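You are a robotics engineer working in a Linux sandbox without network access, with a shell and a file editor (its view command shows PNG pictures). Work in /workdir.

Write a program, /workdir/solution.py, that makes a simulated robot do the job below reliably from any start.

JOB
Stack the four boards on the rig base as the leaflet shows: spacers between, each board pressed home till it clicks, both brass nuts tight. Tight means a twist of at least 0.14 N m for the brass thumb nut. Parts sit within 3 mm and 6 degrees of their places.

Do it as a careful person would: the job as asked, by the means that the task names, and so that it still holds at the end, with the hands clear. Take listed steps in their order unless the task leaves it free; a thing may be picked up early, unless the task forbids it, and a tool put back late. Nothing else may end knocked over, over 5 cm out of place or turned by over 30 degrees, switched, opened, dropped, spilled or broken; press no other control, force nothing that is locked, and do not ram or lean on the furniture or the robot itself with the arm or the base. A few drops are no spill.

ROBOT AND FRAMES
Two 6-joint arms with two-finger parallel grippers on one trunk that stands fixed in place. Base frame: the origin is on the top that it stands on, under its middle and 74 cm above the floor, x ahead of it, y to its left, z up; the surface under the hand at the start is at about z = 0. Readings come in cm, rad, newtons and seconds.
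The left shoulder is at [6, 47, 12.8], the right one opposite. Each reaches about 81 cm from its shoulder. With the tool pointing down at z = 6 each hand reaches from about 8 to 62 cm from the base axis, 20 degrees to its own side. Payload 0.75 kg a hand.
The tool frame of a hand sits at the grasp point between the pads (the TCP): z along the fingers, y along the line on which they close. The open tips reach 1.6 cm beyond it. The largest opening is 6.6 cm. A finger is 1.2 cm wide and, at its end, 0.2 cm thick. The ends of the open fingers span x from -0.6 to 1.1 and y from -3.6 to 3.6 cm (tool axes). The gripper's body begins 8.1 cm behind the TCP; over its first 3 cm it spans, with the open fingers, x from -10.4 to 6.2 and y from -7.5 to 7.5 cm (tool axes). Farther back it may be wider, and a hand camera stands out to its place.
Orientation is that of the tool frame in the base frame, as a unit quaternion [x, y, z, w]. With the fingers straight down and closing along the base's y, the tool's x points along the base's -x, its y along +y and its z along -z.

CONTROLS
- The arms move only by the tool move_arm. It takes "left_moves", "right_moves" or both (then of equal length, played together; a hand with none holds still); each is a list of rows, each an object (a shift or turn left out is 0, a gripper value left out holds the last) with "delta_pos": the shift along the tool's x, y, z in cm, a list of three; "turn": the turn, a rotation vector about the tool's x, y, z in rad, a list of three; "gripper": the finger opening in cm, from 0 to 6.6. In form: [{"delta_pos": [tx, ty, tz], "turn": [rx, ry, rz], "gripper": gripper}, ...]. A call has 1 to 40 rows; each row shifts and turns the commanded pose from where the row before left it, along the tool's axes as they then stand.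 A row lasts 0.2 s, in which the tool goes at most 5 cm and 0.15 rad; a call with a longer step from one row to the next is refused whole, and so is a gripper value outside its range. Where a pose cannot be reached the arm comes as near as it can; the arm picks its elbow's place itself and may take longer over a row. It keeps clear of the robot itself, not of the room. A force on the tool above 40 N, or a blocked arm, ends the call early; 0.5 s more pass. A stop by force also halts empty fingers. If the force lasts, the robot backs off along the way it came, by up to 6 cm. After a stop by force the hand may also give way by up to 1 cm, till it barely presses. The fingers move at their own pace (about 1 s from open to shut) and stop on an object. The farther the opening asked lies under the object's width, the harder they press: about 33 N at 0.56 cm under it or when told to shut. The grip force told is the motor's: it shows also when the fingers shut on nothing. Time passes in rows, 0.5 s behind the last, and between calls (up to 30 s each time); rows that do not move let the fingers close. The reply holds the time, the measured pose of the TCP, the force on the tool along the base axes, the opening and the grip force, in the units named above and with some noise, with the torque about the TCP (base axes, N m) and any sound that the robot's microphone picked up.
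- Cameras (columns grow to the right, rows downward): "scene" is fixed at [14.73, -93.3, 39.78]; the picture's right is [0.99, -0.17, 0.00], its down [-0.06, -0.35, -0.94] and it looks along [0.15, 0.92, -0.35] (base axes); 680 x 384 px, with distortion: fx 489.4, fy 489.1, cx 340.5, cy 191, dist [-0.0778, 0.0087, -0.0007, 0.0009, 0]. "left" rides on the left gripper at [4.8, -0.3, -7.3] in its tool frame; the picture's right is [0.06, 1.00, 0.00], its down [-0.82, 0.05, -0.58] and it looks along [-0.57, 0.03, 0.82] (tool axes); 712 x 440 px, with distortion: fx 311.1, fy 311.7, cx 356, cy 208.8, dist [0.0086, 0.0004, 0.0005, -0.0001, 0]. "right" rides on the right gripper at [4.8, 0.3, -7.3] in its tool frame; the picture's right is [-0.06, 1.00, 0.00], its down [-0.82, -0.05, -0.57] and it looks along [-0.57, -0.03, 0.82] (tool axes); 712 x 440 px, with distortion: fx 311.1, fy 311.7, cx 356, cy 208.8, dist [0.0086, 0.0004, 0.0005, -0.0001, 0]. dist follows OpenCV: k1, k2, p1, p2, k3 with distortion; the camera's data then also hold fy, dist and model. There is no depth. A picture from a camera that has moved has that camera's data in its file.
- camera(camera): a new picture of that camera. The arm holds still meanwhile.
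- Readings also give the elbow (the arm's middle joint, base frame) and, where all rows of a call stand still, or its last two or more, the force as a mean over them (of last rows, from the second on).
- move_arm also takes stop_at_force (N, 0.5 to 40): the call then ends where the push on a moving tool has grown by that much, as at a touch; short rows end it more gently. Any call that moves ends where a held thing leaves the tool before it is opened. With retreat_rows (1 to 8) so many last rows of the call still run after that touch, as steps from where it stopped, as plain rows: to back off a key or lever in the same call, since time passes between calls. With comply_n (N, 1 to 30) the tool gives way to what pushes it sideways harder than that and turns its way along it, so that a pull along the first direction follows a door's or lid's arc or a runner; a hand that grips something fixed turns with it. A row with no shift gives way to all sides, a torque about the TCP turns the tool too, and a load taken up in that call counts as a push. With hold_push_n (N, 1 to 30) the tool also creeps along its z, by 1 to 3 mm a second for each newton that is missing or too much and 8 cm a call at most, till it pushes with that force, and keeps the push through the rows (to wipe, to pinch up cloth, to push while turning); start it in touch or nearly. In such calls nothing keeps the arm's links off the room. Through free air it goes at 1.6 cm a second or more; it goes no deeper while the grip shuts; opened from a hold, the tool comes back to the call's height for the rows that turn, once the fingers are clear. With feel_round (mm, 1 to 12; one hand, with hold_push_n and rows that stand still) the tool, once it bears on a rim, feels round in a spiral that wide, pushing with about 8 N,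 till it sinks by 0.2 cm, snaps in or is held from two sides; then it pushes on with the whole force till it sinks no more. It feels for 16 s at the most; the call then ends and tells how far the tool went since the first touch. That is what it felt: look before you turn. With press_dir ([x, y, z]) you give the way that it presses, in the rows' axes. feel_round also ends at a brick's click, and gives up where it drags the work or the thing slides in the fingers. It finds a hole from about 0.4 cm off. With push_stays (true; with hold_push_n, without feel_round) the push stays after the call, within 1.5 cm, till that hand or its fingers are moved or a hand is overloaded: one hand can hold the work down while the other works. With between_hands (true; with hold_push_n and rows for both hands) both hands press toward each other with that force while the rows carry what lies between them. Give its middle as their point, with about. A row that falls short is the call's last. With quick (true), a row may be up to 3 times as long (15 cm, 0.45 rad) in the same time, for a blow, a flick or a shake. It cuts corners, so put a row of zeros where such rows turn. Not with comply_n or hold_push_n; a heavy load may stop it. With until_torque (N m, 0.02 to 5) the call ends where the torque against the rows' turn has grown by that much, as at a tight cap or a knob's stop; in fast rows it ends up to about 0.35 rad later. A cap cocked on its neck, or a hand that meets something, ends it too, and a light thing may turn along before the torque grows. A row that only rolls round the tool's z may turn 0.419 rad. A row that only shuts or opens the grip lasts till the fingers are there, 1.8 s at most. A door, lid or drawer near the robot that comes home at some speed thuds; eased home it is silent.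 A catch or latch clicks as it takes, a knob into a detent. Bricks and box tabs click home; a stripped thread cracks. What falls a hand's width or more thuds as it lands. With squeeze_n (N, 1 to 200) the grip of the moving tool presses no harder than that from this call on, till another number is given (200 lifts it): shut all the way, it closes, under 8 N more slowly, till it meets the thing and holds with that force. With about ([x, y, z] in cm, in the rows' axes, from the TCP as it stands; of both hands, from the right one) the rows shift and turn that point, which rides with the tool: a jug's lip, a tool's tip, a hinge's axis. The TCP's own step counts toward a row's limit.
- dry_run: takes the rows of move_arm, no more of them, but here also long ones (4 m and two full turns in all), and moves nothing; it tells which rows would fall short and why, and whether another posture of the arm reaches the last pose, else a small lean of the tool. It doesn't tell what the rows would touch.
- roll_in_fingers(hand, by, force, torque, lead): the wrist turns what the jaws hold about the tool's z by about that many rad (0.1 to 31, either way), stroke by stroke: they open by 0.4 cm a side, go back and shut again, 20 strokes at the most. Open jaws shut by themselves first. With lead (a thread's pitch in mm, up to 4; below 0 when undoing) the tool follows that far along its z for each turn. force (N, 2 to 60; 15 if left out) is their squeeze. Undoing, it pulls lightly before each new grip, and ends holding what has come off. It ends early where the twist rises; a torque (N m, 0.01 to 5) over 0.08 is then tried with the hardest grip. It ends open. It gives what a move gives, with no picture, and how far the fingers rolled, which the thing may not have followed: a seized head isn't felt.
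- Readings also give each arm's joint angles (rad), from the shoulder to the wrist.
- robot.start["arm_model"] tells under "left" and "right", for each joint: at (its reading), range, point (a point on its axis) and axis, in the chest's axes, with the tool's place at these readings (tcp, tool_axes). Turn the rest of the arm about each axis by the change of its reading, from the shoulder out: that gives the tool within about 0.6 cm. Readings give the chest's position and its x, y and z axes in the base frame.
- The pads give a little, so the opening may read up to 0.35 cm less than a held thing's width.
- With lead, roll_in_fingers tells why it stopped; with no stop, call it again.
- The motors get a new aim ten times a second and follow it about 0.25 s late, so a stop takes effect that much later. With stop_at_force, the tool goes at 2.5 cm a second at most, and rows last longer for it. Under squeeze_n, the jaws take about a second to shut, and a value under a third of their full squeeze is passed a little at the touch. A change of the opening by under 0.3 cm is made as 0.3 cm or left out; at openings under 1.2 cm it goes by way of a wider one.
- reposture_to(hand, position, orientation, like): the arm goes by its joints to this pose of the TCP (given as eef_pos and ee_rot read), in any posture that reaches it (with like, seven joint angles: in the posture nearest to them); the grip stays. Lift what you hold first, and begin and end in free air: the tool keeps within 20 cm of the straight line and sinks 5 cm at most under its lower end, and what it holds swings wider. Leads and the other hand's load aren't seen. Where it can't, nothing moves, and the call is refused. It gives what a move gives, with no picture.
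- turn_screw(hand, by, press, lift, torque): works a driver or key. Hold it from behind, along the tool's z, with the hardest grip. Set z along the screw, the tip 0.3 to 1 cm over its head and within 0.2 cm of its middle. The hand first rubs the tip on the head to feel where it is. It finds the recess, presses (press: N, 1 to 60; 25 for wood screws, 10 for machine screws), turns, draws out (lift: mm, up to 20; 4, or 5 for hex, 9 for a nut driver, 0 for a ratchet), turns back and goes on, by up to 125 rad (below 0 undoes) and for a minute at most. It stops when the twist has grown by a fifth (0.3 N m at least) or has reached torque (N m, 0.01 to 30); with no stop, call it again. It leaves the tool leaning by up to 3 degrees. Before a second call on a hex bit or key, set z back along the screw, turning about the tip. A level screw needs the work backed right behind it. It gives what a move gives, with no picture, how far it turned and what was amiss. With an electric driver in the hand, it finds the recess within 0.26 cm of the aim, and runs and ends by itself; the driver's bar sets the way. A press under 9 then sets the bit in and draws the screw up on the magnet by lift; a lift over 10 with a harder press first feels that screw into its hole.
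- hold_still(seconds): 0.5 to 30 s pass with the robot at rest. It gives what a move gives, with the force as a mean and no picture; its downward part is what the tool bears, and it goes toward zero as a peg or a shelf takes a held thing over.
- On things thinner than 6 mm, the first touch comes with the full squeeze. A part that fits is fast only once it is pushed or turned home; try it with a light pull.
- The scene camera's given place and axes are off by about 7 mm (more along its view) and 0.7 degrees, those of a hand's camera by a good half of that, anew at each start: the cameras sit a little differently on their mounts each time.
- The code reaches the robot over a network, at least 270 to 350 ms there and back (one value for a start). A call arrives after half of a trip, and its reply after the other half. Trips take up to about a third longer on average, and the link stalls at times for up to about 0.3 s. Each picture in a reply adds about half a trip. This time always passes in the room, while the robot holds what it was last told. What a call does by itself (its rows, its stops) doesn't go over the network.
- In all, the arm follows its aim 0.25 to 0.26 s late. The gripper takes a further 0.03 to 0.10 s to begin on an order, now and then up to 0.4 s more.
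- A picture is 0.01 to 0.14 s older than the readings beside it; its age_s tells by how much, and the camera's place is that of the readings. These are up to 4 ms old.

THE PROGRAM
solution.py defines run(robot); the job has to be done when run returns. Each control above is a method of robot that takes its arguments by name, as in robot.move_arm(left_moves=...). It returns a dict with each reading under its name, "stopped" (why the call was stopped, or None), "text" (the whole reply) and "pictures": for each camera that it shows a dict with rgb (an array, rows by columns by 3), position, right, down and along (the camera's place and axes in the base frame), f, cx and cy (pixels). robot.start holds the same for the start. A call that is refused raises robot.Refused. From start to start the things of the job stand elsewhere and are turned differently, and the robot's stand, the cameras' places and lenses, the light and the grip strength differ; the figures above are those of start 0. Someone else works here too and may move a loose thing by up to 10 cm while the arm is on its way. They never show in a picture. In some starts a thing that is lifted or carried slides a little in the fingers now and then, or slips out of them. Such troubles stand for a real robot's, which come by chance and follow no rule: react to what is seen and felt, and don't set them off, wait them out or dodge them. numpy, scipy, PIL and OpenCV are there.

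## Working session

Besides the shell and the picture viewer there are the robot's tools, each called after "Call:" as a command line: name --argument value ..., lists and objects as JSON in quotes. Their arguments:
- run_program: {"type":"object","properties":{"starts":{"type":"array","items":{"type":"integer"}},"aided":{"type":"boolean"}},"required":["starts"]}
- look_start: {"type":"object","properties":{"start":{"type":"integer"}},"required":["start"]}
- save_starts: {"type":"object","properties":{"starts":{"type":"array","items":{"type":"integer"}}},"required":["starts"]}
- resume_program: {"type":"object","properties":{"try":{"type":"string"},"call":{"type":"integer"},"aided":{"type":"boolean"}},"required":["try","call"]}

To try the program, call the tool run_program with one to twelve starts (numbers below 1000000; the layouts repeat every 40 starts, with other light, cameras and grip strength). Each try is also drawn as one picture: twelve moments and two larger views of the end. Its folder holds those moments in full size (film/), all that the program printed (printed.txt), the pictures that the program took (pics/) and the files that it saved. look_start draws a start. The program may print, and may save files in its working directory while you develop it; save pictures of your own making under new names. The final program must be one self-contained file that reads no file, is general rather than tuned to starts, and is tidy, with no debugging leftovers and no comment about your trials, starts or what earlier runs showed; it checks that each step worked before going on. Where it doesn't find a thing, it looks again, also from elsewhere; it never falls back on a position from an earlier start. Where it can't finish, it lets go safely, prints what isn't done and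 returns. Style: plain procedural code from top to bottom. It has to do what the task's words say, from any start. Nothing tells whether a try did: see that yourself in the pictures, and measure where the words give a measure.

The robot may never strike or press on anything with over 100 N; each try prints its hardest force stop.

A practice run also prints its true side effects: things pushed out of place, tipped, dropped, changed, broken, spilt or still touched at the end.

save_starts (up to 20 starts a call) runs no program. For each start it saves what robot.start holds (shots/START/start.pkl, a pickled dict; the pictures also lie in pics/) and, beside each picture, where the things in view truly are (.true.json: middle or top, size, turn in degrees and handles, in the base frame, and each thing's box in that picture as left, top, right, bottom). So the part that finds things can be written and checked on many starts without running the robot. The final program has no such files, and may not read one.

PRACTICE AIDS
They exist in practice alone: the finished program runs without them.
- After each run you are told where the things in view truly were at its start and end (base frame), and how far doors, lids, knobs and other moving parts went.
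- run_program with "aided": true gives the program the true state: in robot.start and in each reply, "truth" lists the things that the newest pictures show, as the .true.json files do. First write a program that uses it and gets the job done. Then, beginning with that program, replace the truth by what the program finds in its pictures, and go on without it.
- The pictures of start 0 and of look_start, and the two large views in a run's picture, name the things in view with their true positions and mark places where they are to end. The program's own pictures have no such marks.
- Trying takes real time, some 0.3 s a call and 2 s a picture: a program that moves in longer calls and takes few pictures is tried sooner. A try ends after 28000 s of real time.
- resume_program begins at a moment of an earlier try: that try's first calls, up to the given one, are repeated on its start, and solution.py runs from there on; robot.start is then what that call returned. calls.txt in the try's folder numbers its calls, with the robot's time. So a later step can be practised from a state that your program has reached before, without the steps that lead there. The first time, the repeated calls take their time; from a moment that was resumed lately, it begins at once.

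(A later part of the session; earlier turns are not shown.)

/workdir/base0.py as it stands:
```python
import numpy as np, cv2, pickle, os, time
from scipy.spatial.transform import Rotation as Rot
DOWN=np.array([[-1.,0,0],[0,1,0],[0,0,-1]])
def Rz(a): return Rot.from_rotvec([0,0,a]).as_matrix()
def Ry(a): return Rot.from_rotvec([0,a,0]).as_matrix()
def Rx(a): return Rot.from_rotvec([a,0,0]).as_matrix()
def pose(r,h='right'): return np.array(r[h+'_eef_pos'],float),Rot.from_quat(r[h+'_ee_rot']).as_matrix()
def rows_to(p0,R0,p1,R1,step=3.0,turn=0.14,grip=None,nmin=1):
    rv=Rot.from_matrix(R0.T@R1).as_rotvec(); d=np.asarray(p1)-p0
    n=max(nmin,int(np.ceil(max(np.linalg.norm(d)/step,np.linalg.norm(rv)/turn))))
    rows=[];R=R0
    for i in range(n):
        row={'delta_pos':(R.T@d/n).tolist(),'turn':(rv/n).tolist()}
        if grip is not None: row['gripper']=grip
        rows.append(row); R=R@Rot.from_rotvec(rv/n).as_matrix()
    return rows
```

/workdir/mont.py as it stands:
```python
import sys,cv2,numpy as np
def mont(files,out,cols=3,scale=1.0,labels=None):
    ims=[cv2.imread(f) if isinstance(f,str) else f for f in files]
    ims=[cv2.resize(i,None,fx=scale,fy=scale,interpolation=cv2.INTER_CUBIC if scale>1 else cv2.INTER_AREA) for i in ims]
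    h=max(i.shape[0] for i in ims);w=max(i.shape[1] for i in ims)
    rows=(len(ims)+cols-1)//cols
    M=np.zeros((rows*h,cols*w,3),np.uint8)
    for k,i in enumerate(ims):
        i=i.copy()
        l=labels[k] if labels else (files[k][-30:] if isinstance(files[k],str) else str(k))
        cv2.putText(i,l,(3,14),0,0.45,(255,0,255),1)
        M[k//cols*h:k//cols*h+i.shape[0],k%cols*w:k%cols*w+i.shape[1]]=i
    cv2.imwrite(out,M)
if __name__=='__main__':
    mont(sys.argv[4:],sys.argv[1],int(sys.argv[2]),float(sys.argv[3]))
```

View /workdir/runs/004_start0/film.png

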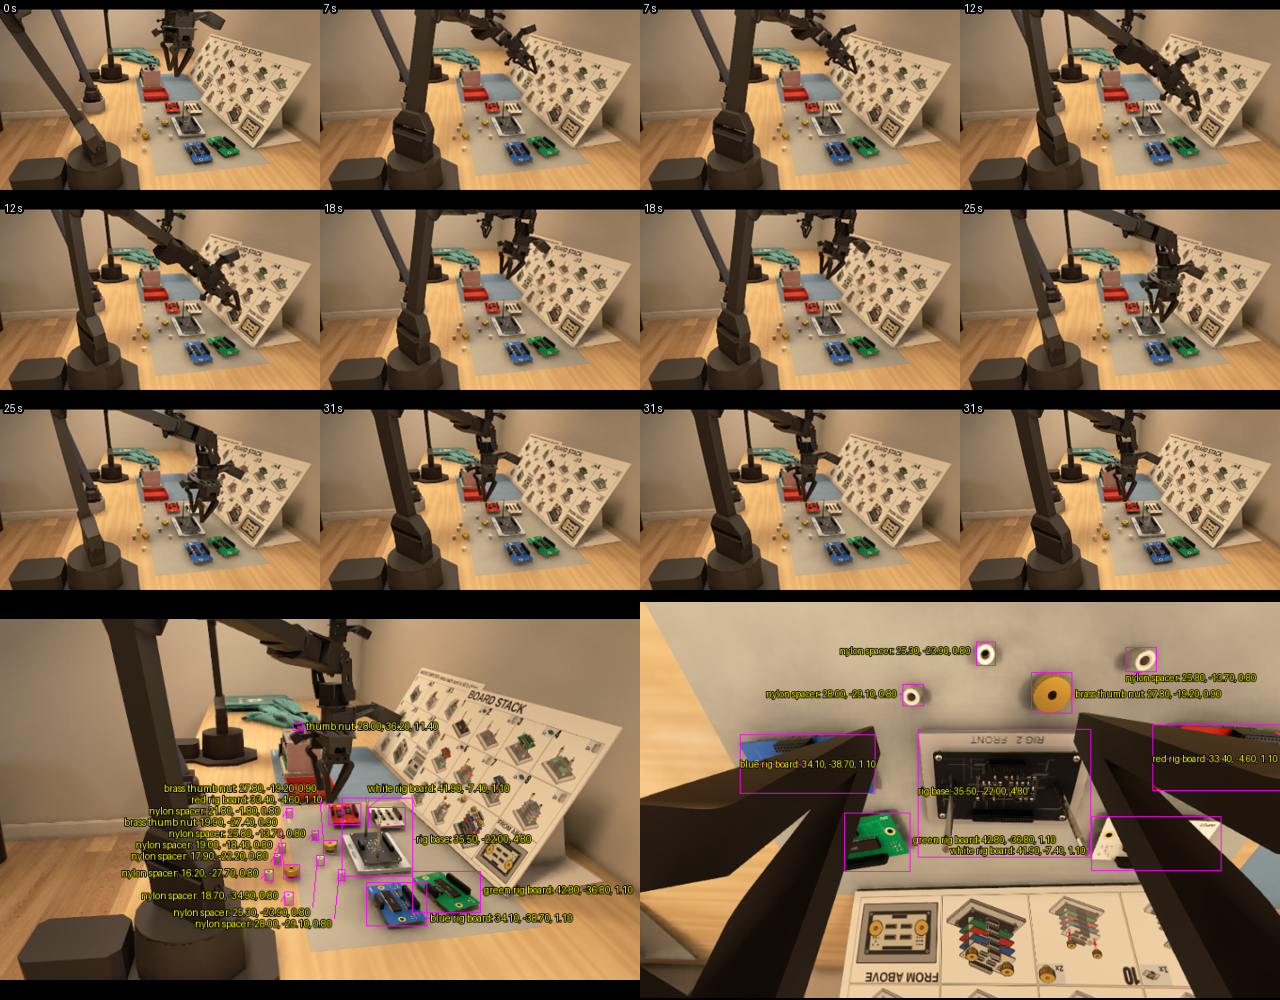

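```bash
cd /workdir; cat > ex2.py <<'EOF'
def run(robot):
    r=robot.start
    log=[]
    rig=np.array([35.5,-22,0])
    def go(p,R,grip=None):
        nonlocal r
        p0,R0=pose(r)
        r=robot.move_arm(right_moves=rows_to(p0,R0,np.array(p,float),R,grip=grip))
        p1,R1=pose(r)
        print('go',np.round(p,2),'err',np.round(p1-p,2),np.round(np.degrees(Rot.from_matrix(R1@R.T).as_rotvec()),2),r['right_wrist_force'],r['stopped'])
    def pic(tag=''):
        c=robot.camera(camera='right'); log.append((tag,r,c)); return c
    def step(d,n=1):
        nonlocal r
        p0,R0=pose(r)
        r=robot.move_arm(right_moves=[{'delta_pos':(R0.T@np.array(d)/n).tolist()}]*n)
        p1,R1=pose(r)
        print('step',d,'moved',np.round(p1-p0,2),'at',p1,r['right_joint angles'],r['right_wrist_force'])
    go(rig+[0,0,22],DOWN)
    go(rig+[2,0,14],DOWN); pic('a')
    for i in range(3): step([0,0,0])
    for ax in range(3):
        for sg in (1,-1):
            for i in range(7):
                d=[0,0,0]; d[ax]=sg*0.15; step(d)
                if i in(2,6): pic('s')
    for yaw in (0,0.7,1.57,-0.7,-1.57):
        for tilt,z in ((0,14),(0.35,15)):
            R=Rz(yaw)@Ry(tilt)@DOWN
            go(rig+[0,0,z]+Rz(yaw)@np.array([1.5-tilt*8,0,0]),R); pic('v')
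    go(rig+[0,4.1,13],DOWN,1.1); step([0,0,0],5); pic('c')
    go(rig+[0,-4.1,13],DOWN,1.1); pic('c')
    go(rig+[0,-4.1,13],Rz(1.57)@DOWN,1.1); pic('c')
    go(rig+[0,4.1,13],Rz(1.57)@DOWN,1.1); pic('c')
    go(rig+[0,0,15],DOWN,0); step([0,0,0],5); pic('c')
    go(rig+[-8,0,15],DOWN,6.6)
    go(rig+[-10,0,9],Ry(-0.6)@DOWN); pic('v')
    go(rig+[-8,0,6],Ry(-0.9)@DOWN); pic('v')
    go(rig+[-10,0,15],DOWN,6.6)
    pickle.dump(log,open('log.pkl','wb'))
EOF
cat base0.py ex2.py > solution.py
```

```text
(no output)
```

Call:
run_program --starts '[0]' --aided true

```text
start 0: the program ran to its end; ended at 107 s after 98 calls; force stops 0; side effects: none; picture: runs/005_start0/film.png
truly, at the start (base frame, cm): nylon spacer middle [17.9, -22.2, 0.8], turned -118.0 degrees; nylon spacer middle [25.3, -23.9, 0.8], turned -116.0 degrees; nylon spacer middle [25.8, -13.7, 0.8], turned -59.0 degrees; nylon spacer middle [16.2, -27.7, 0.8], turned -119.0 degrees; nylon spacer middle [19.0, -18.4, 0.8], turned -109.0 degrees; nylon spacer middle [28.0, -29.1, 0.8], turned -72.0 degrees; nylon spacer middle [21.8, -1.8, 0.8], turned 18.0 degrees; nylon spacer middle [18.7, -34.9, 0.8], turned 158.0 degrees; green rig board middle [42.8, -36.8, 1.1], turned -76.0 degrees; red rig board middle [33.4, -4.6, 1.1], turned -94.0 degrees; blue rig board middle [34.1, -38.7, 1.1], turned -86.0 degrees; white rig board middle [41.9, -7.4, 1.1], turned -92.0 degrees; brass thumb nut middle [27.8, -19.2, 0.9], turned -92.0 degrees; brass thumb nut middle [19.9, -27.4, 0.9], turned -171.0 degrees; thumb nut middle [28.0, 36.2, 11.4], turned -90.0 degrees; cage lid middle [28.0, 29.0, 11.5], turned -90.0 degrees
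truly, at the end (base frame, cm): nylon spacer middle [17.9, -22.2, 0.8], turned -118.0 degrees; nylon spacer middle [25.3, -23.9, 0.8], turned -116.0 degrees; nylon spacer middle [25.8, -13.7, 0.8], turned -59.0 degrees; nylon spacer middle [16.2, -27.7, 0.8], turned -119.0 degrees; nylon spacer middle [19.0, -18.4, 0.8], turned -109.0 degrees; nylon spacer middle [28.0, -29.1, 0.8], turned -72.0 degrees; nylon spacer middle [21.8, -1.8, 0.8], turned 18.0 degrees; nylon spacer middle [18.7, -34.9, 0.8], turned 158.0 degrees; green rig board middle [42.8, -36.8, 1.1], turned -76.0 degrees; red rig board middle [33.4, -4.6, 1.1], turned -94.0 degrees; blue rig board middle [34.1, -38.7, 1.1], turned -86.0 degrees; white rig board middle [41.9, -7.4, 1.1], turned -92.0 degrees; brass thumb nut middle [27.8, -19.2, 0.9], turned -92.0 degrees; brass thumb nut middle [19.9, -27.4, 0.9], turned -171.0 degrees; rig base middle [35.5, -22.0, 4.8], turned -90.0 degrees; thumb nut middle [28.0, 36.2, 11.4], turned -90.0 degrees
.1, 0.0]
step [0, 0, -0.15] moved [ 0.03  0.02 -0.01] at [ 37.69 -21.56  14.25] [0.674, 0.188, 0.0, 1.616, 0.003, 1.339, 0.679] [6.4, 6.9, 2.0]
step [0, 0, -0.15] moved [ 0.05  0.   -0.01] at [ 37.74 -21.56  14.24] [0.674, 0.188, 0.0, 1.616, 0.003, 1.335, 0.679] [5.6, 6.0, 1.8]
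step [0, 0, -0.15] moved [ 0.02  0.01 -0.09] at [ 37.76 -21.55  14.15] [0.674, 0.188, 0.0, 1.62, 0.003, 1.33, 0.679] [4.4, 4.7, 1.3]
step [0, 0, -0.15] moved [ 0.01  0.01 -0.09] at [ 37.77 -21.54  14.06] [0.674, 0.188, 0.0, 1.623, 0.003, 1.325, 0.679] [4.0, 3.8, 1.8]
go [ 37. -22.  14.] err [ 0.14 -0.04 -0.5 ] [-0.34  0.57 -0.23] [6.8, 6.8, 1.5] None
go [ 34.2 -22.   15. ] err [-0.35 -0.27  0.32] [ 0.17 -0.94  0.32] [-8.1, -4.3, -2.9] None
go [ 36.65 -21.03  14.  ] err [ 0.39  0.02 -0.24] [ 0.01  0.98 -0.59] [8.2, 6.6, 0.3] None
go [ 34.51 -22.84  15.  ] err [-0.2 -0.1  0.4] [ 0.59 -0.81  0.49] [-6.3, -5.3, -2.1] None
go [ 35.5 -20.5  14. ] err [-0.    0.41 -0.44] [-0.89  0.73  0.21] [7.0, 6.9, 1.5] None
go [ 35.5 -23.3  15. ] err [-0.1  -0.39  0.3 ] [ 0.77 -0.54  0.22] [-5.7, -7.8, -2.9] None
go [ 36.65 -22.97  14.  ] err [ 0.05  0.3  -0.35] [-0.53  0.56  0.59] [7.1, 6.7, 0.3] None
go [ 34.51 -21.16  15.  ] err [-0.2  -0.29  0.14] [-0.17 -0.58 -0.67] [-5.6, -2.5, -2.6] None
go [ 35.5 -23.5  14. ] err [0.45 0.15 0.06] [0.65 0.32 0.12] [3.9, 1.9, 0.3] None
go [ 35.5 -20.7  15. ] err [-0.19  0.01 -0.16] [-0.84 -0.   -0.05] [5.9, 6.2, 0.6] None
go [ 35.5 -17.9  13. ] err [-0.18 -0.26  0.23] [ 0.57  0.   -0.8 ] [-5.8, -5.1, -1.2] None
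step [0, 0, 0] moved [0.04 0.01 0.  ] at [ 35.36 -18.15  13.23] [0.773, 0.209, 0.0, 1.621, 0.007, 1.304, 0.784] [-5.6, -4.7, -1.6]
go [ 35.5 -26.1  13. ] err [ 0.3   0.48 -0.19] [-0.11  0.34  0.  ] [6.5, 6.2, 1.2] None
go [ 35.5 -26.1  13. ] err [-0.06 -0.1   0.  ] [ 0.08 -0.24  0.45] [5.6, 5.9, 0.2] None
go [ 35.5 -17.9  13. ] err [-0.14 -0.48  0.22] [-0.08 -0.08  0.37] [-5.5, -6.1, -2.6] None
go [ 35.5 -22.   15. ] err [ 0.06  0.56 -0.21] [ 0.   -0.11  0.46] [5.5, 5.0, 0.5] None
step [0, 0, 0] moved [-0.1  -0.08  0.03] at [ 35.46 -21.52  14.82] [0.712, 0.133, 0.0, 1.674, 0.0, 1.34, 0.707] [3.5, 3.2, -0.3]
go [ 27.5 -22.   15. ] err [ 0.22 -0.05  0.11] [ 0.   -0.34 -0.57] [5.3, 5.7, 1.8] None
go [ 25.5 -22.    9. ] err [-0.05  0.1   0.39] [ 0.75 -0.17 -0.49] [1.4, 0.4, 4.0] None
go [ 27.5 -22.    6. ] err [ 0.07 -0.02  0.15] [ 0.16 -0.13  0.2 ] [1.0, 1.9, 3.5] None
go [ 25.5 -22.   15. ] err [-0.23 -0.18 -0.55] [-0.8  -0.34  0.34] [-4.8, -3.6, -2.9] None
```

```bash
cd /workdir; head -48 runs/005_start0/printed.txt | cut -c1-150; python3 - <<'EOF'
import pickle,cv2
from mont import mont
L=pickle.load(open('runs/005_start0/log.pkl','rb'))
ims=[c['pictures']['right']['rgb'][:,:,::-1] for t,r,c in L]
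print([t for t,r,c in L])
idx=[13,14,17,18,19,22,23,25,26,27,28,29]
mont([ims[i] for i in idx],'tmp/m1.png',3,0.95,[str(i) for i in idx])
EOF
```

```text
go [ 35.5 -22.   22. ] err [-0.12 -0.24 -0.15] [-0.8   0.46  0.23] [-5.4, -5.1, -3.1] None
go [ 37.5 -22.   14. ] err [0.11 0.47 0.59] [ 0.57 -0.57 -0.34] [0.1, 1.4, 3.4] None
step [0, 0, 0] moved [ 0.03  0.02 -0.09] at [ 37.64 -21.51  14.5 ] [0.677, 0.176, 0.0, 1.625, 0.002, 1.326, 0.682] [0.0, 1.3, 2.6]
step [0, 0, 0] moved [ 0.   -0.01 -0.02] at [ 37.64 -21.52  14.48] [0.677, 0.176, 0.0, 1.625, 0.002, 1.326, 0.682] [-0.3, 1.6, 2.5]
step [0, 0, 0] moved [-0.01 -0.01 -0.02] at [ 37.63 -21.53  14.46] [0.677, 0.176, 0.0, 1.625, 0.002, 1.326, 0.682] [-0.2, 1.5, 3.1]
step [0.15, 0, 0] moved [ 0.04 -0.13 -0.13] at [ 37.67 -21.66  14.33] [0.674, 0.18, 0.0, 1.625, 0.002, 1.328, 0.677] [-3.6, -2.6, -0.9]
step [0.15, 0, 0] moved [ 0.1  -0.09 -0.14] at [ 37.77 -21.75  14.19] [0.67, 0.183, 0.0, 1.625, 0.002, 1.328, 0.674] [-6.0, -3.6, -0.8]
step [0.15, 0, 0] moved [ 0.06 -0.03 -0.1 ] at [ 37.83 -21.78  14.09] [0.668, 0.187, 0.0, 1.625, 0.002, 1.328, 0.672] [-6.8, -4.1, -1.0]
step [0.15, 0, 0] moved [ 0.17  0.06 -0.05] at [ 38.   -21.72  14.04] [0.667, 0.192, 0.0, 1.62, 0.002, 1.328, 0.67] [-7.1, -5.1, -2.3]
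step [0.15, 0, 0] moved [ 0.13 -0.09 -0.08] at [ 38.13 -21.81  13.96] [0.663, 0.194, 0.0, 1.616, 0.002, 1.328, 0.667] [-7.5, -4.0, -2.0]
step [0.15, 0, 0] moved [0.23 0.1  0.07] at [ 38.36 -21.71  14.03] [0.661, 0.201, 0.0, 1.606, 0.002, 1.332, 0.665] [-7.9, -4.4, -2.3]
step [0.15, 0, 0] moved [ 0.08 -0.05 -0.02] at [ 38.44 -21.76  14.01] [0.661, 0.202, 0.0, 1.604, 0.002, 1.332, 0.663] [-7.1, -4.1, -2.1]
step [-0.15, 0, 0] moved [0.02 0.   0.02] at [ 38.46 -21.76  14.03] [0.66, 0.202, 0.0, 1.604, 0.003, 1.332, 0.663] [-4.6, -2.5, -2.0]
step [-0.15, 0, 0] moved [0.01 0.01 0.  ] at [ 38.47 -21.75  14.03] [0.66, 0.202, 0.0, 1.602, 0.003, 1.332, 0.663] [-1.8, -1.3, -0.2]
step [-0.15, 0, 0] moved [0. 0. 0.] at [ 38.47 -21.75  14.03] [0.66, 0.202, 0.0, 1.602, 0.003, 1.332, 0.663] [3.1, 1.9, 0.9]
step [-0.15, 0, 0] moved [-0.11 -0.04 -0.18] at [ 38.36 -21.79  13.85] [0.661, 0.202, 0.0, 1.609, 0.003, 1.328, 0.663] [5.3, 3.9, 1.6]
step [-0.15, 0, 0] moved [-0.08 -0.04 -0.11] at [ 38.28 -21.83  13.74] [0.661, 0.202, 0.0, 1.613, 0.003, 1.328, 0.665] [6.7, 3.8, 1.2]
step [-0.15, 0, 0] moved [-0.11  0.01 -0.13] at [ 38.17 -21.82  13.61] [0.663, 0.202, 0.0, 1.618, 0.003, 1.326, 0.667] [8.0, 4.8, 1.7]
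step [-0.15, 0, 0] moved [-0.22  0.11 -0.06] at [ 37.95 -21.71  13.55] [0.668, 0.201, 0.0, 1.623, 0.003, 1.323, 0.67] [9.2, 6.4, 0.4]
step [0, 0.15, 0] moved [-0.05  0.04  0.02] at [ 37.9  -21.67  13.57] [0.67, 0.199, 0.0, 1.623, 0.003, 1.323, 0.674] [6.7, 3.2, 0.0]
step [0, 0.15, 0] moved [-0.04  0.04 -0.02] at [ 37.86 -21.63  13.55] [0.67, 0.199, 0.0, 1.623, 0.003, 1.325, 0.674] [0.9, 0.4, -2.7]
step [0, 0.15, 0] moved [-0.09  0.1   0.04] at [ 37.77 -21.53  13.59] [0.675, 0.199, 0.0, 1.623, 0.003, 1.325, 0.679] [-1.3, -1.9, -3.1]
step [0, 0.15, 0] moved [-0.06  0.13  0.11] at [ 37.71 -21.4   13.7 ] [0.677, 0.199, 0.0, 1.62, 0.003, 1.328, 0.682] [-3.8, -3.5, -3.5]
step [0, 0.15, 0] moved [-0.02  0.11  0.05] at [ 37.69 -21.29  13.75] [0.681, 0.199, 0.0, 1.618, 0.003, 1.328, 0.684] [-4.0, -4.4, -3.0]
step [0, 0.15, 0] moved [-0.02  0.13  0.09] at [ 37.67 -21.16  13.84] [0.682, 0.199, 0.0, 1.614, 0.003, 1.328, 0.688] [-4.8, -5.0, -2.5]
step [0, 0.15, 0] moved [-0.04  0.11  0.06] at [ 37.63 -21.05  13.9 ] [0.686, 0.199, 0.0, 1.613, 0.003, 1.328, 0.689] [-5.9, -5.9, -2.5]
step [0, -0.15, 0] moved [0.1  0.06 0.1 ] at [ 37.73 -20.99  14.  ] [0.686, 0.201, 0.0, 1.609, 0.003, 1.33, 0.689] [-4.1, -3.5, -1.2]
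step [0, -0.15, 0] moved [0.   0.01 0.01] at [ 37.73 -20.98  14.01] [0.686, 0.201, 0.0, 1.607, 0.003, 1.33, 0.689] [1.0, -0.1, 1.0]
step [0, -0.15, 0] moved [ 0.   -0.01 -0.01] at [ 37.73 -20.99  14.  ] [0.686, 0.201, 0.0, 1.607, 0.003, 1.33, 0.689] [1.4, 1.2, 1.0]
step [0, -0.15, 0] moved [0. 0. 0.] at [ 37.73 -20.99  14.  ] [0.686, 0.201, 0.0, 1.609, 0.003, 1.33, 0.689] [2.7, 3.1, 2.3]
step [0, -0.15, 0] moved [-0.04 -0.17 -0.17] at [ 37.69 -21.16  13.83] [0.682, 0.199, 0.0, 1.614, 0.003, 1.328, 0.688] [5.4, 6.1, 1.1]
step [0, -0.15, 0] moved [-0.01 -0.06 -0.11] at [ 37.68 -21.22  13.72] [0.682, 0.199, 0.0, 1.618, 0.003, 1.325, 0.686] [6.4, 5.6, 0.9]
step [0, -0.15, 0] moved [ 0.01 -0.22 -0.15] at [ 37.69 -21.44  13.57] [0.677, 0.199, 0.0, 1.623, 0.003, 1.323, 0.682] [8.3, 6.1, 1.0]
step [0, 0, 0.15] moved [-0.03 -0.05  0.06] at [ 37.66 -21.49  13.63] [0.677, 0.197, 0.0, 1.625, 0.003, 1.326, 0.681] [3.7, 4.8, -1.1]
step [0, 0, 0.15] moved [-0.07 -0.05  0.08] at [ 37.59 -21.54  13.71] [0.677, 0.195, 0.0, 1.625, 0.003, 1.33, 0.681] [3.7, 4.2, -2.7]
step [0, 0, 0.15] moved [-0.04 -0.05  0.01] at [ 37.55 -21.59  13.72] [0.677, 0.195, 0.0, 1.625, 0.003, 1.335, 0.681] [1.6, 2.9, -3.1]
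step [0, 0, 0.15] moved [-0.05 -0.13  0.1 ] at [ 37.5  -21.72  13.82] [0.675, 0.194, 0.0, 1.623, 0.003, 1.34, 0.679] [-0.9, 0.9, -4.4]
step [0, 0, 0.15] moved [-0.01  0.01  0.12] at [ 37.49 -21.71  13.94] [0.675, 0.192, 0.0, 1.621, 0.003, 1.346, 0.679] [-0.3, 1.1, -4.7]
step [0, 0, 0.15] moved [-0.02  0.01  0.12] at [ 37.47 -21.7   14.06] [0.675, 0.19, 0.0, 1.618, 0.003, 1.349, 0.679] [0.2, 1.3, -4.3]
step [0, 0, 0.15] moved [-0.01 -0.03  0.13] at [ 37.46 -21.73  14.19] [0.675, 0.19, 0.0, 1.616, 0.003, 1.353, 0.679] [-1.0, 1.2, -5.8]
step [0, 0, -0.15] moved [0.02 0.   0.05] at [ 37.48 -21.73  14.24] [0.675, 0.188, 0.0, 1.616, 0.003, 1.353, 0.679] [1.3, 2.1, -2.8]
step [0, 0, -0.15] moved [0.07 0.04 0.  ] at [ 37.55 -21.69  14.24] [0.675, 0.188, 0.0, 1.614, 0.003, 1.349, 0.679] [1.8, 2.3, -2.4]
step [0, 0, -0.15] moved [0.11 0.11 0.02] at [ 37.66 -21.58  14.26] [0.675, 0.188, 0.0, 1.614, 0.003, 1.342, 0.679] [6.1, 5.1, 0.0]
step [0, 0, -0.15] moved [ 0.03  0.02 -0.01] at [ 37.69 -21.56  14.25] [0.674, 0.188, 0.0, 1.616, 0.003, 1.339, 0.679] [6.4, 6.9, 2.0]
step [0, 0, -0.15] moved [ 0.05  0.   -0.01] at [ 37.74 -21.56  14.24] [0.674, 0.188, 0.0, 1.616, 0.003, 1.335, 0.679] [5.6, 6.0, 1.8]
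step [0, 0, -0.15] moved [ 0.02  0.01 -0.09] at [ 37.76 -21.55  14.15] [0.674, 0.188, 0.0, 1.62, 0.003, 1.33, 0.679] [4.4, 4.7, 1.3]
step [0, 0, -0.15] moved [ 0.01  0.01 -0.09] at [ 37.77 -21.54  14.06] [0.674, 0.188, 0.0, 1.623, 0.003, 1.325, 0.679] [4.0, 3.8, 1.8]
go [ 37. -22.  14.] err [ 0.14 -0.04 -0.5 ] [-0.34  0.57 -0.23] [6.8, 6.8, 1.5] None
['a', 's', 's', 's', 's', 's', 's', 's', 's', 's', 's', 's', 's', 'v', 'v', 'v', 'v', 'v', 'v', 'v', 'v', 'v', 'v', 'c', 'c', 'c', 'c', 'c', 'v', 'v']
```

View /workdir/tmp/m1.png

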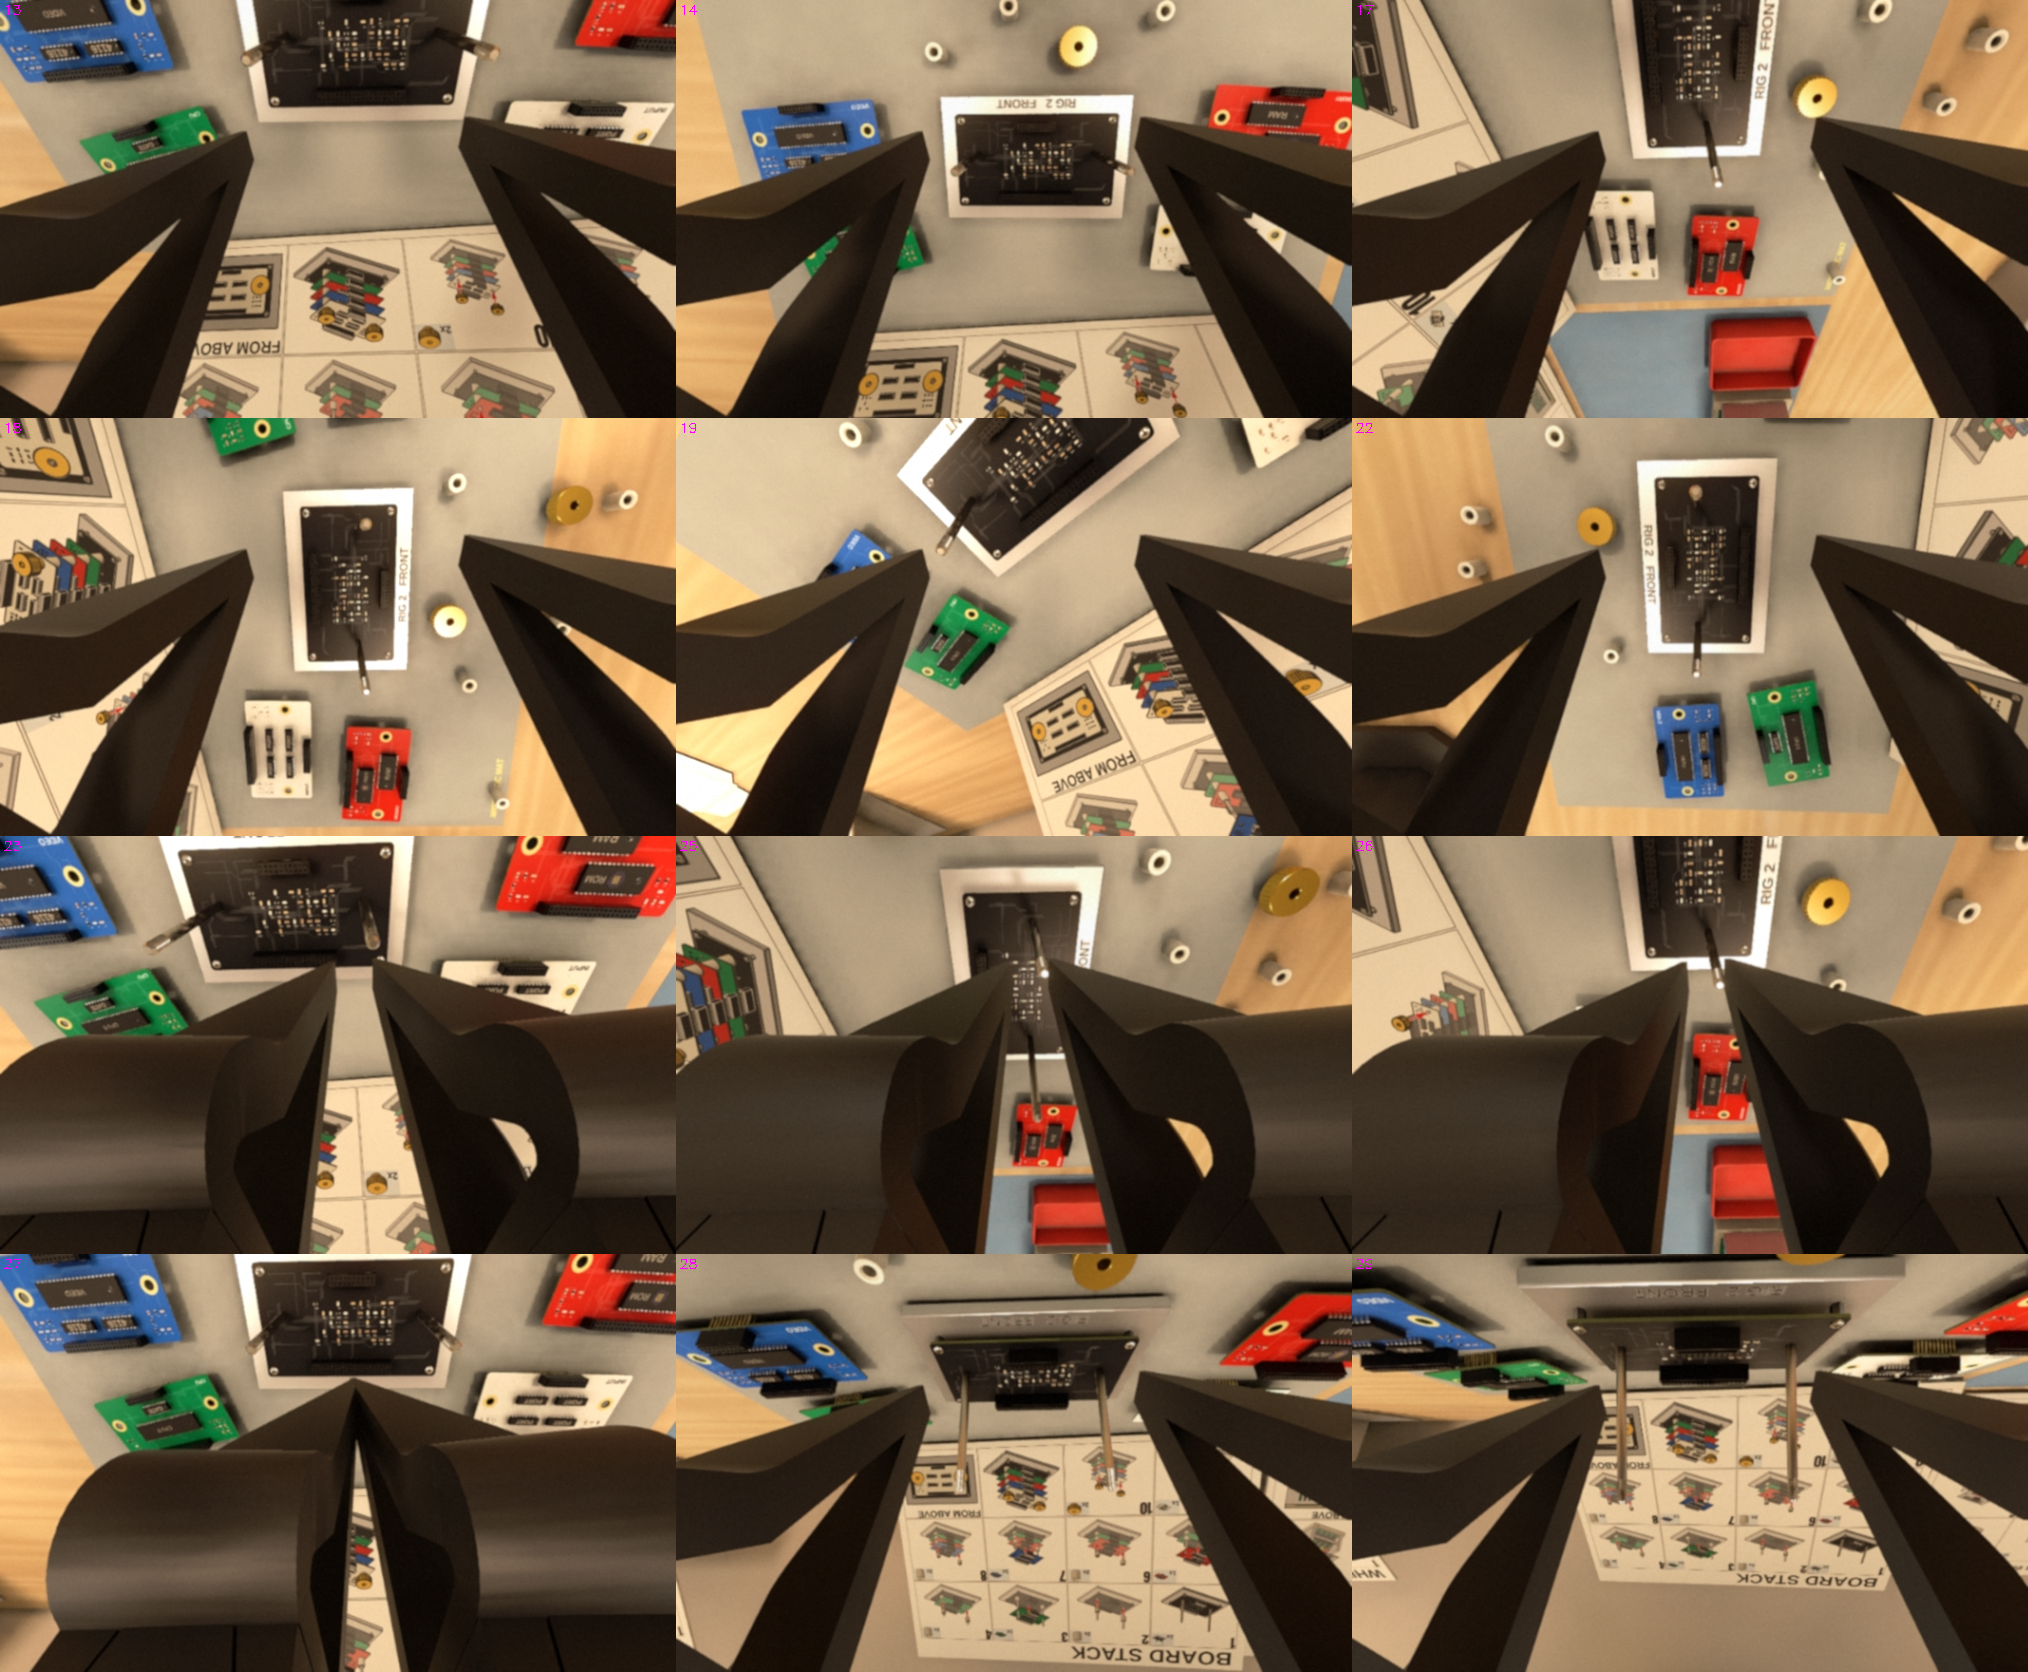

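```bash
cd /workdir; cat > zoom.py <<'EOF'
import cv2,numpy as np
def zoom(im,x0,y0,w,h,s=4,grid=20,gamma=1.0):
    c=np.zeros((h,w,3),np.uint8); H,W=im.shape[:2]
    xa,ya,xb,yb=max(x0,0),max(y0,0),min(x0+w,W),min(y0+h,H)
    c[ya-y0:yb-y0,xa-x0:xb-x0]=im[ya:yb,xa:xb]
    c=((c/255.)**gamma*255).astype(np.uint8)
    c=cv2.resize(c,None,fx=s,fy=s,interpolation=cv2.INTER_CUBIC)
    if grid:
        for x in range((x0+grid-1)//grid*grid,x0+w,grid):
            X=int((x-x0+.5)*s); cv2.line(c,(X,0),(X,8),(0,255,255),1); cv2.putText(c,str(x),(X-10,30),0,.35,(0,255,255))
        for y in range((y0+grid-1)//grid*grid,y0+h,grid):
            Y=int((y-y0+.5)*s); cv2.line(c,(0,Y),(8,Y),(0,255,255),1); cv2.putText(c,str(y),(10,Y+4),0,.35,(0,255,255))
    return c
EOF
python3 - <<'EOF'
import pickle,cv2
from mont import mont
from zoom import zoom
L=pickle.load(open('runs/005_start0/log.pkl','rb'))
ims=[c['pictures']['right']['rgb'][:,:,::-1] for t,r,c in L]
mont([zoom(ims[14],260,85,240,160,4,gamma=.7),zoom(ims[23],140,0,320,213,3,gamma=.7),zoom(ims[28],220,40,320,213,3,gamma=.7),zoom(ims[29],230,50,320,213,3,gamma=.7)],'tmp/m1.png',2,1,['']*4)
EOF
```

```text
(no output)
```

View /workdir/tmp/m1.png

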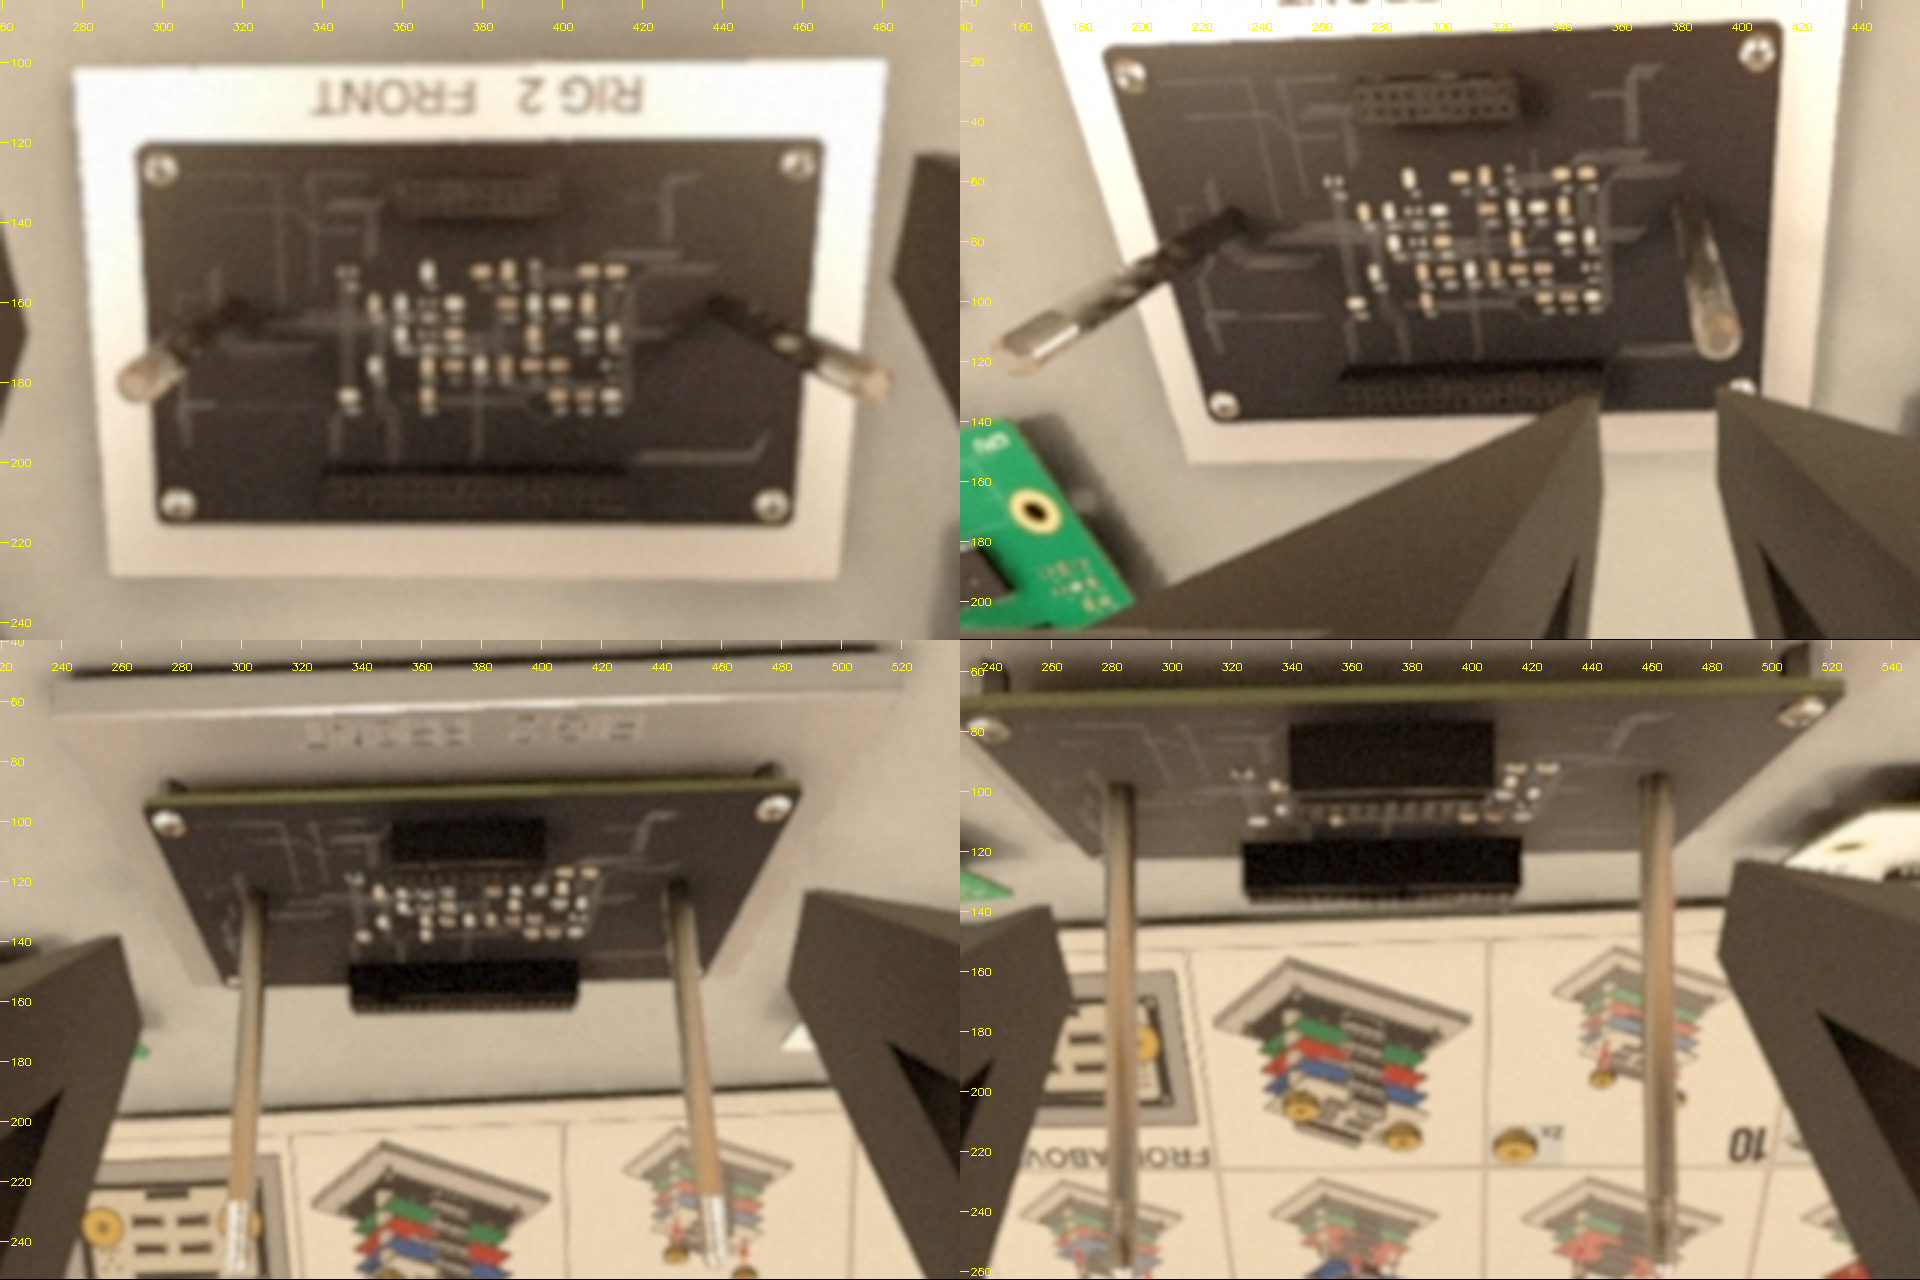

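```bash
cd /workdir; cat > geo.py <<'EOF'
import numpy as np,cv2,pickle
from scipy.spatial.transform import Rotation as Rot
from scipy.optimize import least_squares
def campose(p):
    R=np.stack([p['right'],p['down'],p['along']],1); u,s,vt=np.linalg.svd(R); return np.array(p['position'],float),u@vt
def project(p,c,R,X):
    Y=(np.asarray(X,float)-c)@R
    x=Y[...,0]/Y[...,2]; y=Y[...,1]/Y[...,2]; r2=x*x+y*y
    k1,k2,p1,p2,k3=p['dist']; g=1+r2*(k1+r2*(k2+r2*k3))
    return np.stack([p['f']*(x*g+2*p1*x*y+p2*(r2+2*x*x))+p['cx'],p['fy']*(y*g+p1*(r2+2*y*y)+2*p2*x*y)+p['cy']],-1)
def upd(c,R,d): return c+d[:3],Rot.from_rotvec(d[3:]).as_matrix()@R
EOF
cat > ba1.py <<'EOF'
from geo import *
L=pickle.load(open('runs/005_start0/log.pkl','rb'))
P=[c['pictures']['right'] for t,r,c in L]
obs={14:((260,85,4,0,0),dict(pFL=(73,68),pFR=(887,58),pBR=(838,581),pBL=(110,576),sFL=(160,168),sFR=(797,164),sBR=(771,505),sBL=(178,505),bFL=(135,145),bFR=(826,139),bBR=(792,524),bBL=(157,523),rL=(135,385),rR=(875,382))),
23:((140,0,3,960,0),dict(sFL=(1128,75),sFR=(1757,51),sBL=(1223,406),sBR=(1743,390),bFL=(1100,47),bFR=(1783,20),bBL=(1208,422),pBL=(1189,463),rL=(1007,355),rR=(1718,330))),
28:((220,40,3,0,640),dict(pFL=(50,715),pFR=(903,690),sFL=(168,823),sFR=(773,808),bFL=(145,808),bFR=(801,790),bBL=(222,986),rL=(236,1270),rR=(715,1266),oL=(255,897),oR=(676,886))),
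29:((230,50,3,960,640),dict(sFL=(988,729),sFR=(1802,712),bFR=(1845,693),bBL=(1095,857),oL=(1121,790),oR=(1655,780)))}
def model(g):
    h1,h2,bx,by,x0,sx,sy,ry,h3=g; M={}
    for n,(a,b) in dict(FL=(-1,-1),FR=(-1,1),BL=(1,-1),BR=(1,1)).items():
        M['p'+n]=[a*4.7,b*7,h1]; M['b'+n]=[x0+a*bx,b*by,h2]; M['s'+n]=[x0+a*sx,b*sy,h3]
    M['rL']=[x0,-ry,9.6];M['rR']=[x0,ry,9.6];M['oL']=[x0,-ry,h2];M['oR']=[x0,ry,h2]
    return M
def res(v):
    M=model(v[:9]); out=[]
    for k,(i,((x0,y0,s,ox,oy),o)) in enumerate(obs.items()):
        c,R=upd(*campose(P[i]),v[9+6*k:15+6*k])
        for n,(X,Y) in o.items(): out+=list(project(P[i],c,R,np.array(M[n])+[35.5,-22,0])-[x0+(X-ox)/s-.5,y0+(Y-oy)/s-.5])
    return np.array(out)
r=least_squares(res,np.r_[1,1.7,3.5,5.8,.5,3,5.3,4.1,1.8,np.zeros(24)],loss='soft_l1')
print(r.x[:9].round(2),np.abs(r.fun).mean())
for k in range(4): d=r.x[9+6*k:15+6*k]; print(d[:3].round(2),np.degrees(d[3:]).round(2))
EOF
python3 ba1.py
```

```text
[1.18 1.91 3.36 5.87 0.09 2.98 5.47 4.4  2.  ] 0.7497058516828843
[ 2.27 -0.79  0.4 ] [-0.61  4.49  2.52]
[ 2.19 -0.51  0.44] [-2.09  4.4   1.96]
[ 0.95 -0.98  0.2 ] [-2.28 -1.82  1.25]
[ 0.95 -0.42  0.22] [-2.36 -3.83 -0.15]
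```

```bash
cd /workdir; cat > sfm.py <<'EOF'
from geo import *
import scipy.sparse as sp, itertools, sys
def undist(p,uv):
    K=np.array([[p['f'],0,p['cx']],[0,p['fy'],p['cy']],[0,0,1]])
    return cv2.undistortPoints(np.asarray(uv,np.float64).reshape(-1,1,2),K,np.array(p['dist'],float)).reshape(-1,2)
def fmask(im):
    g=cv2.GaussianBlur(im.max(2),(0,0),1.5); d=(g<95).astype(np.uint8)
    d=cv2.morphologyEx(d,cv2.MORPH_OPEN,np.ones((9,9),np.uint8))
    n,l=cv2.connectedComponents(d); ids=set(l[-1,:])|set(l[200:,0])|set(l[200:,-1]); ids.discard(0)
    m=np.isin(l,list(ids)).astype(np.uint8); m[:120]=0
    return cv2.dilate(m,np.ones((13,13),np.uint8))==0
def sfm(P,pairs=None):
    sift=cv2.SIFT_create(2500,contrastThreshold=0.02,enable_precise_upscale=True); F=[]
    for p in P:
        g=cv2.cvtColor(p['rgb'],cv2.COLOR_RGB2GRAY)
        k,d=sift.detectAndCompute(g,fmask(p['rgb']).astype(np.uint8))
        ok=[i for i,x in enumerate(k) if x.size<14]
        uv=np.array([k[i].pt for i in ok]); F.append((uv,undist(p,uv),d[ok]))
    par={}
    def find(a):
        while par.setdefault(a,a)!=a: a=par[a]
        return a
    bf=cv2.BFMatcher()
    poses=[campose(p) for p in P]
    def ground(i,n):
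        c,R=poses[i]; d=np.c_[n,np.ones(len(n))]@R.T; return c+d*((1.5-c[2])/np.minimum(d[:,2],-.05))[:,None]
    for i,j in pairs or itertools.combinations(range(len(P)),2):
        m=[a for a,b in bf.knnMatch(F[i][2],F[j][2],k=2) if a.distance<.7*b.distance]
        if len(m)<15: continue
        a=np.array([x.queryIdx for x in m]);b=np.array([x.trainIdx for x in m])
        E,inl=cv2.findEssentialMat(F[i][1][a],F[j][1][b],np.eye(3),cv2.RANSAC,.999,.8/311)
        if inl is None or inl.sum()<14: continue
        for x,y in zip(a[inl.ravel()>0],b[inl.ravel()>0]): par[find((i,x))]=find((j,y))
    tr={}
    for k in list(par): tr.setdefault(find(k),[]).append(k)
    tr=[t for t in tr.values() if len(t)>=3 and len(set(i for i,_ in t))==len(t)]
    X=[];T=[]
    for t in tr:
        g=np.array([ground(i,F[i][1][[k]])[0] for i,k in t]); m=np.median(g,0)
        if m[0]>50 or np.abs(g-m).max()>7: continue
        X.append(m);T.append(t)
    X=np.array(X); ci=np.array([i for t in T for i,k in t]); pi=np.array([n for n,t in enumerate(T) for _ in t]); uv=np.array([F[i][1][k] for t in T for i,k in t])
    C=np.array([c for c,R in poses]);Rs=np.array([R for c,R in poses]);C0=C.copy();R0=Rs.copy();X0=X.copy(); n=len(P)
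    for it in range(40):
        D=X[pi]-C[ci]; Y=np.einsum('nij,ni->nj',Rs[ci],D); e=(Y[:,:2]/Y[:,2:]-uv)*311
        s=max(.4,8*.8**it); w=1/(1+(e**2).sum(1)/s**2)
        Jy=np.zeros((len(e),2,3));Jy[:,0,0]=Jy[:,1,1]=311/Y[:,2];Jy[:,:,2]=-311*Y[:,:2]/Y[:,2:]**2
        JX=np.einsum('nak,nik->nai',Jy,Rs[ci]); Jr=np.cross(JX,D[:,None,:])
        V=np.concatenate([-JX,Jr,JX],2)*np.sqrt(w)[:,None,None]
        cols=np.concatenate([ci[:,None]*6+np.arange(6),6*n+pi[:,None]*3+np.arange(3)],1)
        J=sp.csr_matrix((V.ravel(),(np.repeat(np.arange(2*len(e)),9),np.repeat(cols,2,0).ravel())),shape=(2*len(e),6*n+3*len(X)))
        pw=np.r_[np.tile([.3]*3+[3]*3,n),np.tile([.02,.02,.1],len(X))]**2
        pe=np.r_[np.c_[C-C0,Rot.from_matrix(Rs@R0.transpose(0,2,1)).as_rotvec()].ravel(),(X-X0).ravel()]
        d=-sp.linalg.spsolve((J.T@J+sp.diags(pw*1.0+1e-3)).tocsc(),J.T@(e*np.sqrt(w)[:,None]).ravel()+pw*pe)
        dc=d[:6*n].reshape(n,6); C=C+dc[:,:3]; Rs=Rot.from_rotvec(dc[:,3:]).as_matrix()@Rs; X=X+d[6*n:].reshape(-1,3)
    en=np.linalg.norm(e,axis=1)
    print('pts',len(X),'median err',np.median(en),'per cam',np.bincount(ci[en<1],minlength=n))
    return C,Rs,X
if __name__=='__main__':
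    L=pickle.load(open('runs/005_start0/log.pkl','rb'))
    P=[c['pictures']['right'] for t,r,c in L]
    pickle.dump(sfm(P),open('tmp/sfm5.pkl','wb'))
EOF
time python3 sfm.py
```

```text
pts 974 median err 0.15400009142476567 per cam [359 352 283 270 351 362 337 325 381 353 335 386 354 343 143 179 217 171
 185 174 225 136 170 249 281  48  96 295   4   0]
real	0m25.039s
user	0m29.360s
sys	0m1.132s
```

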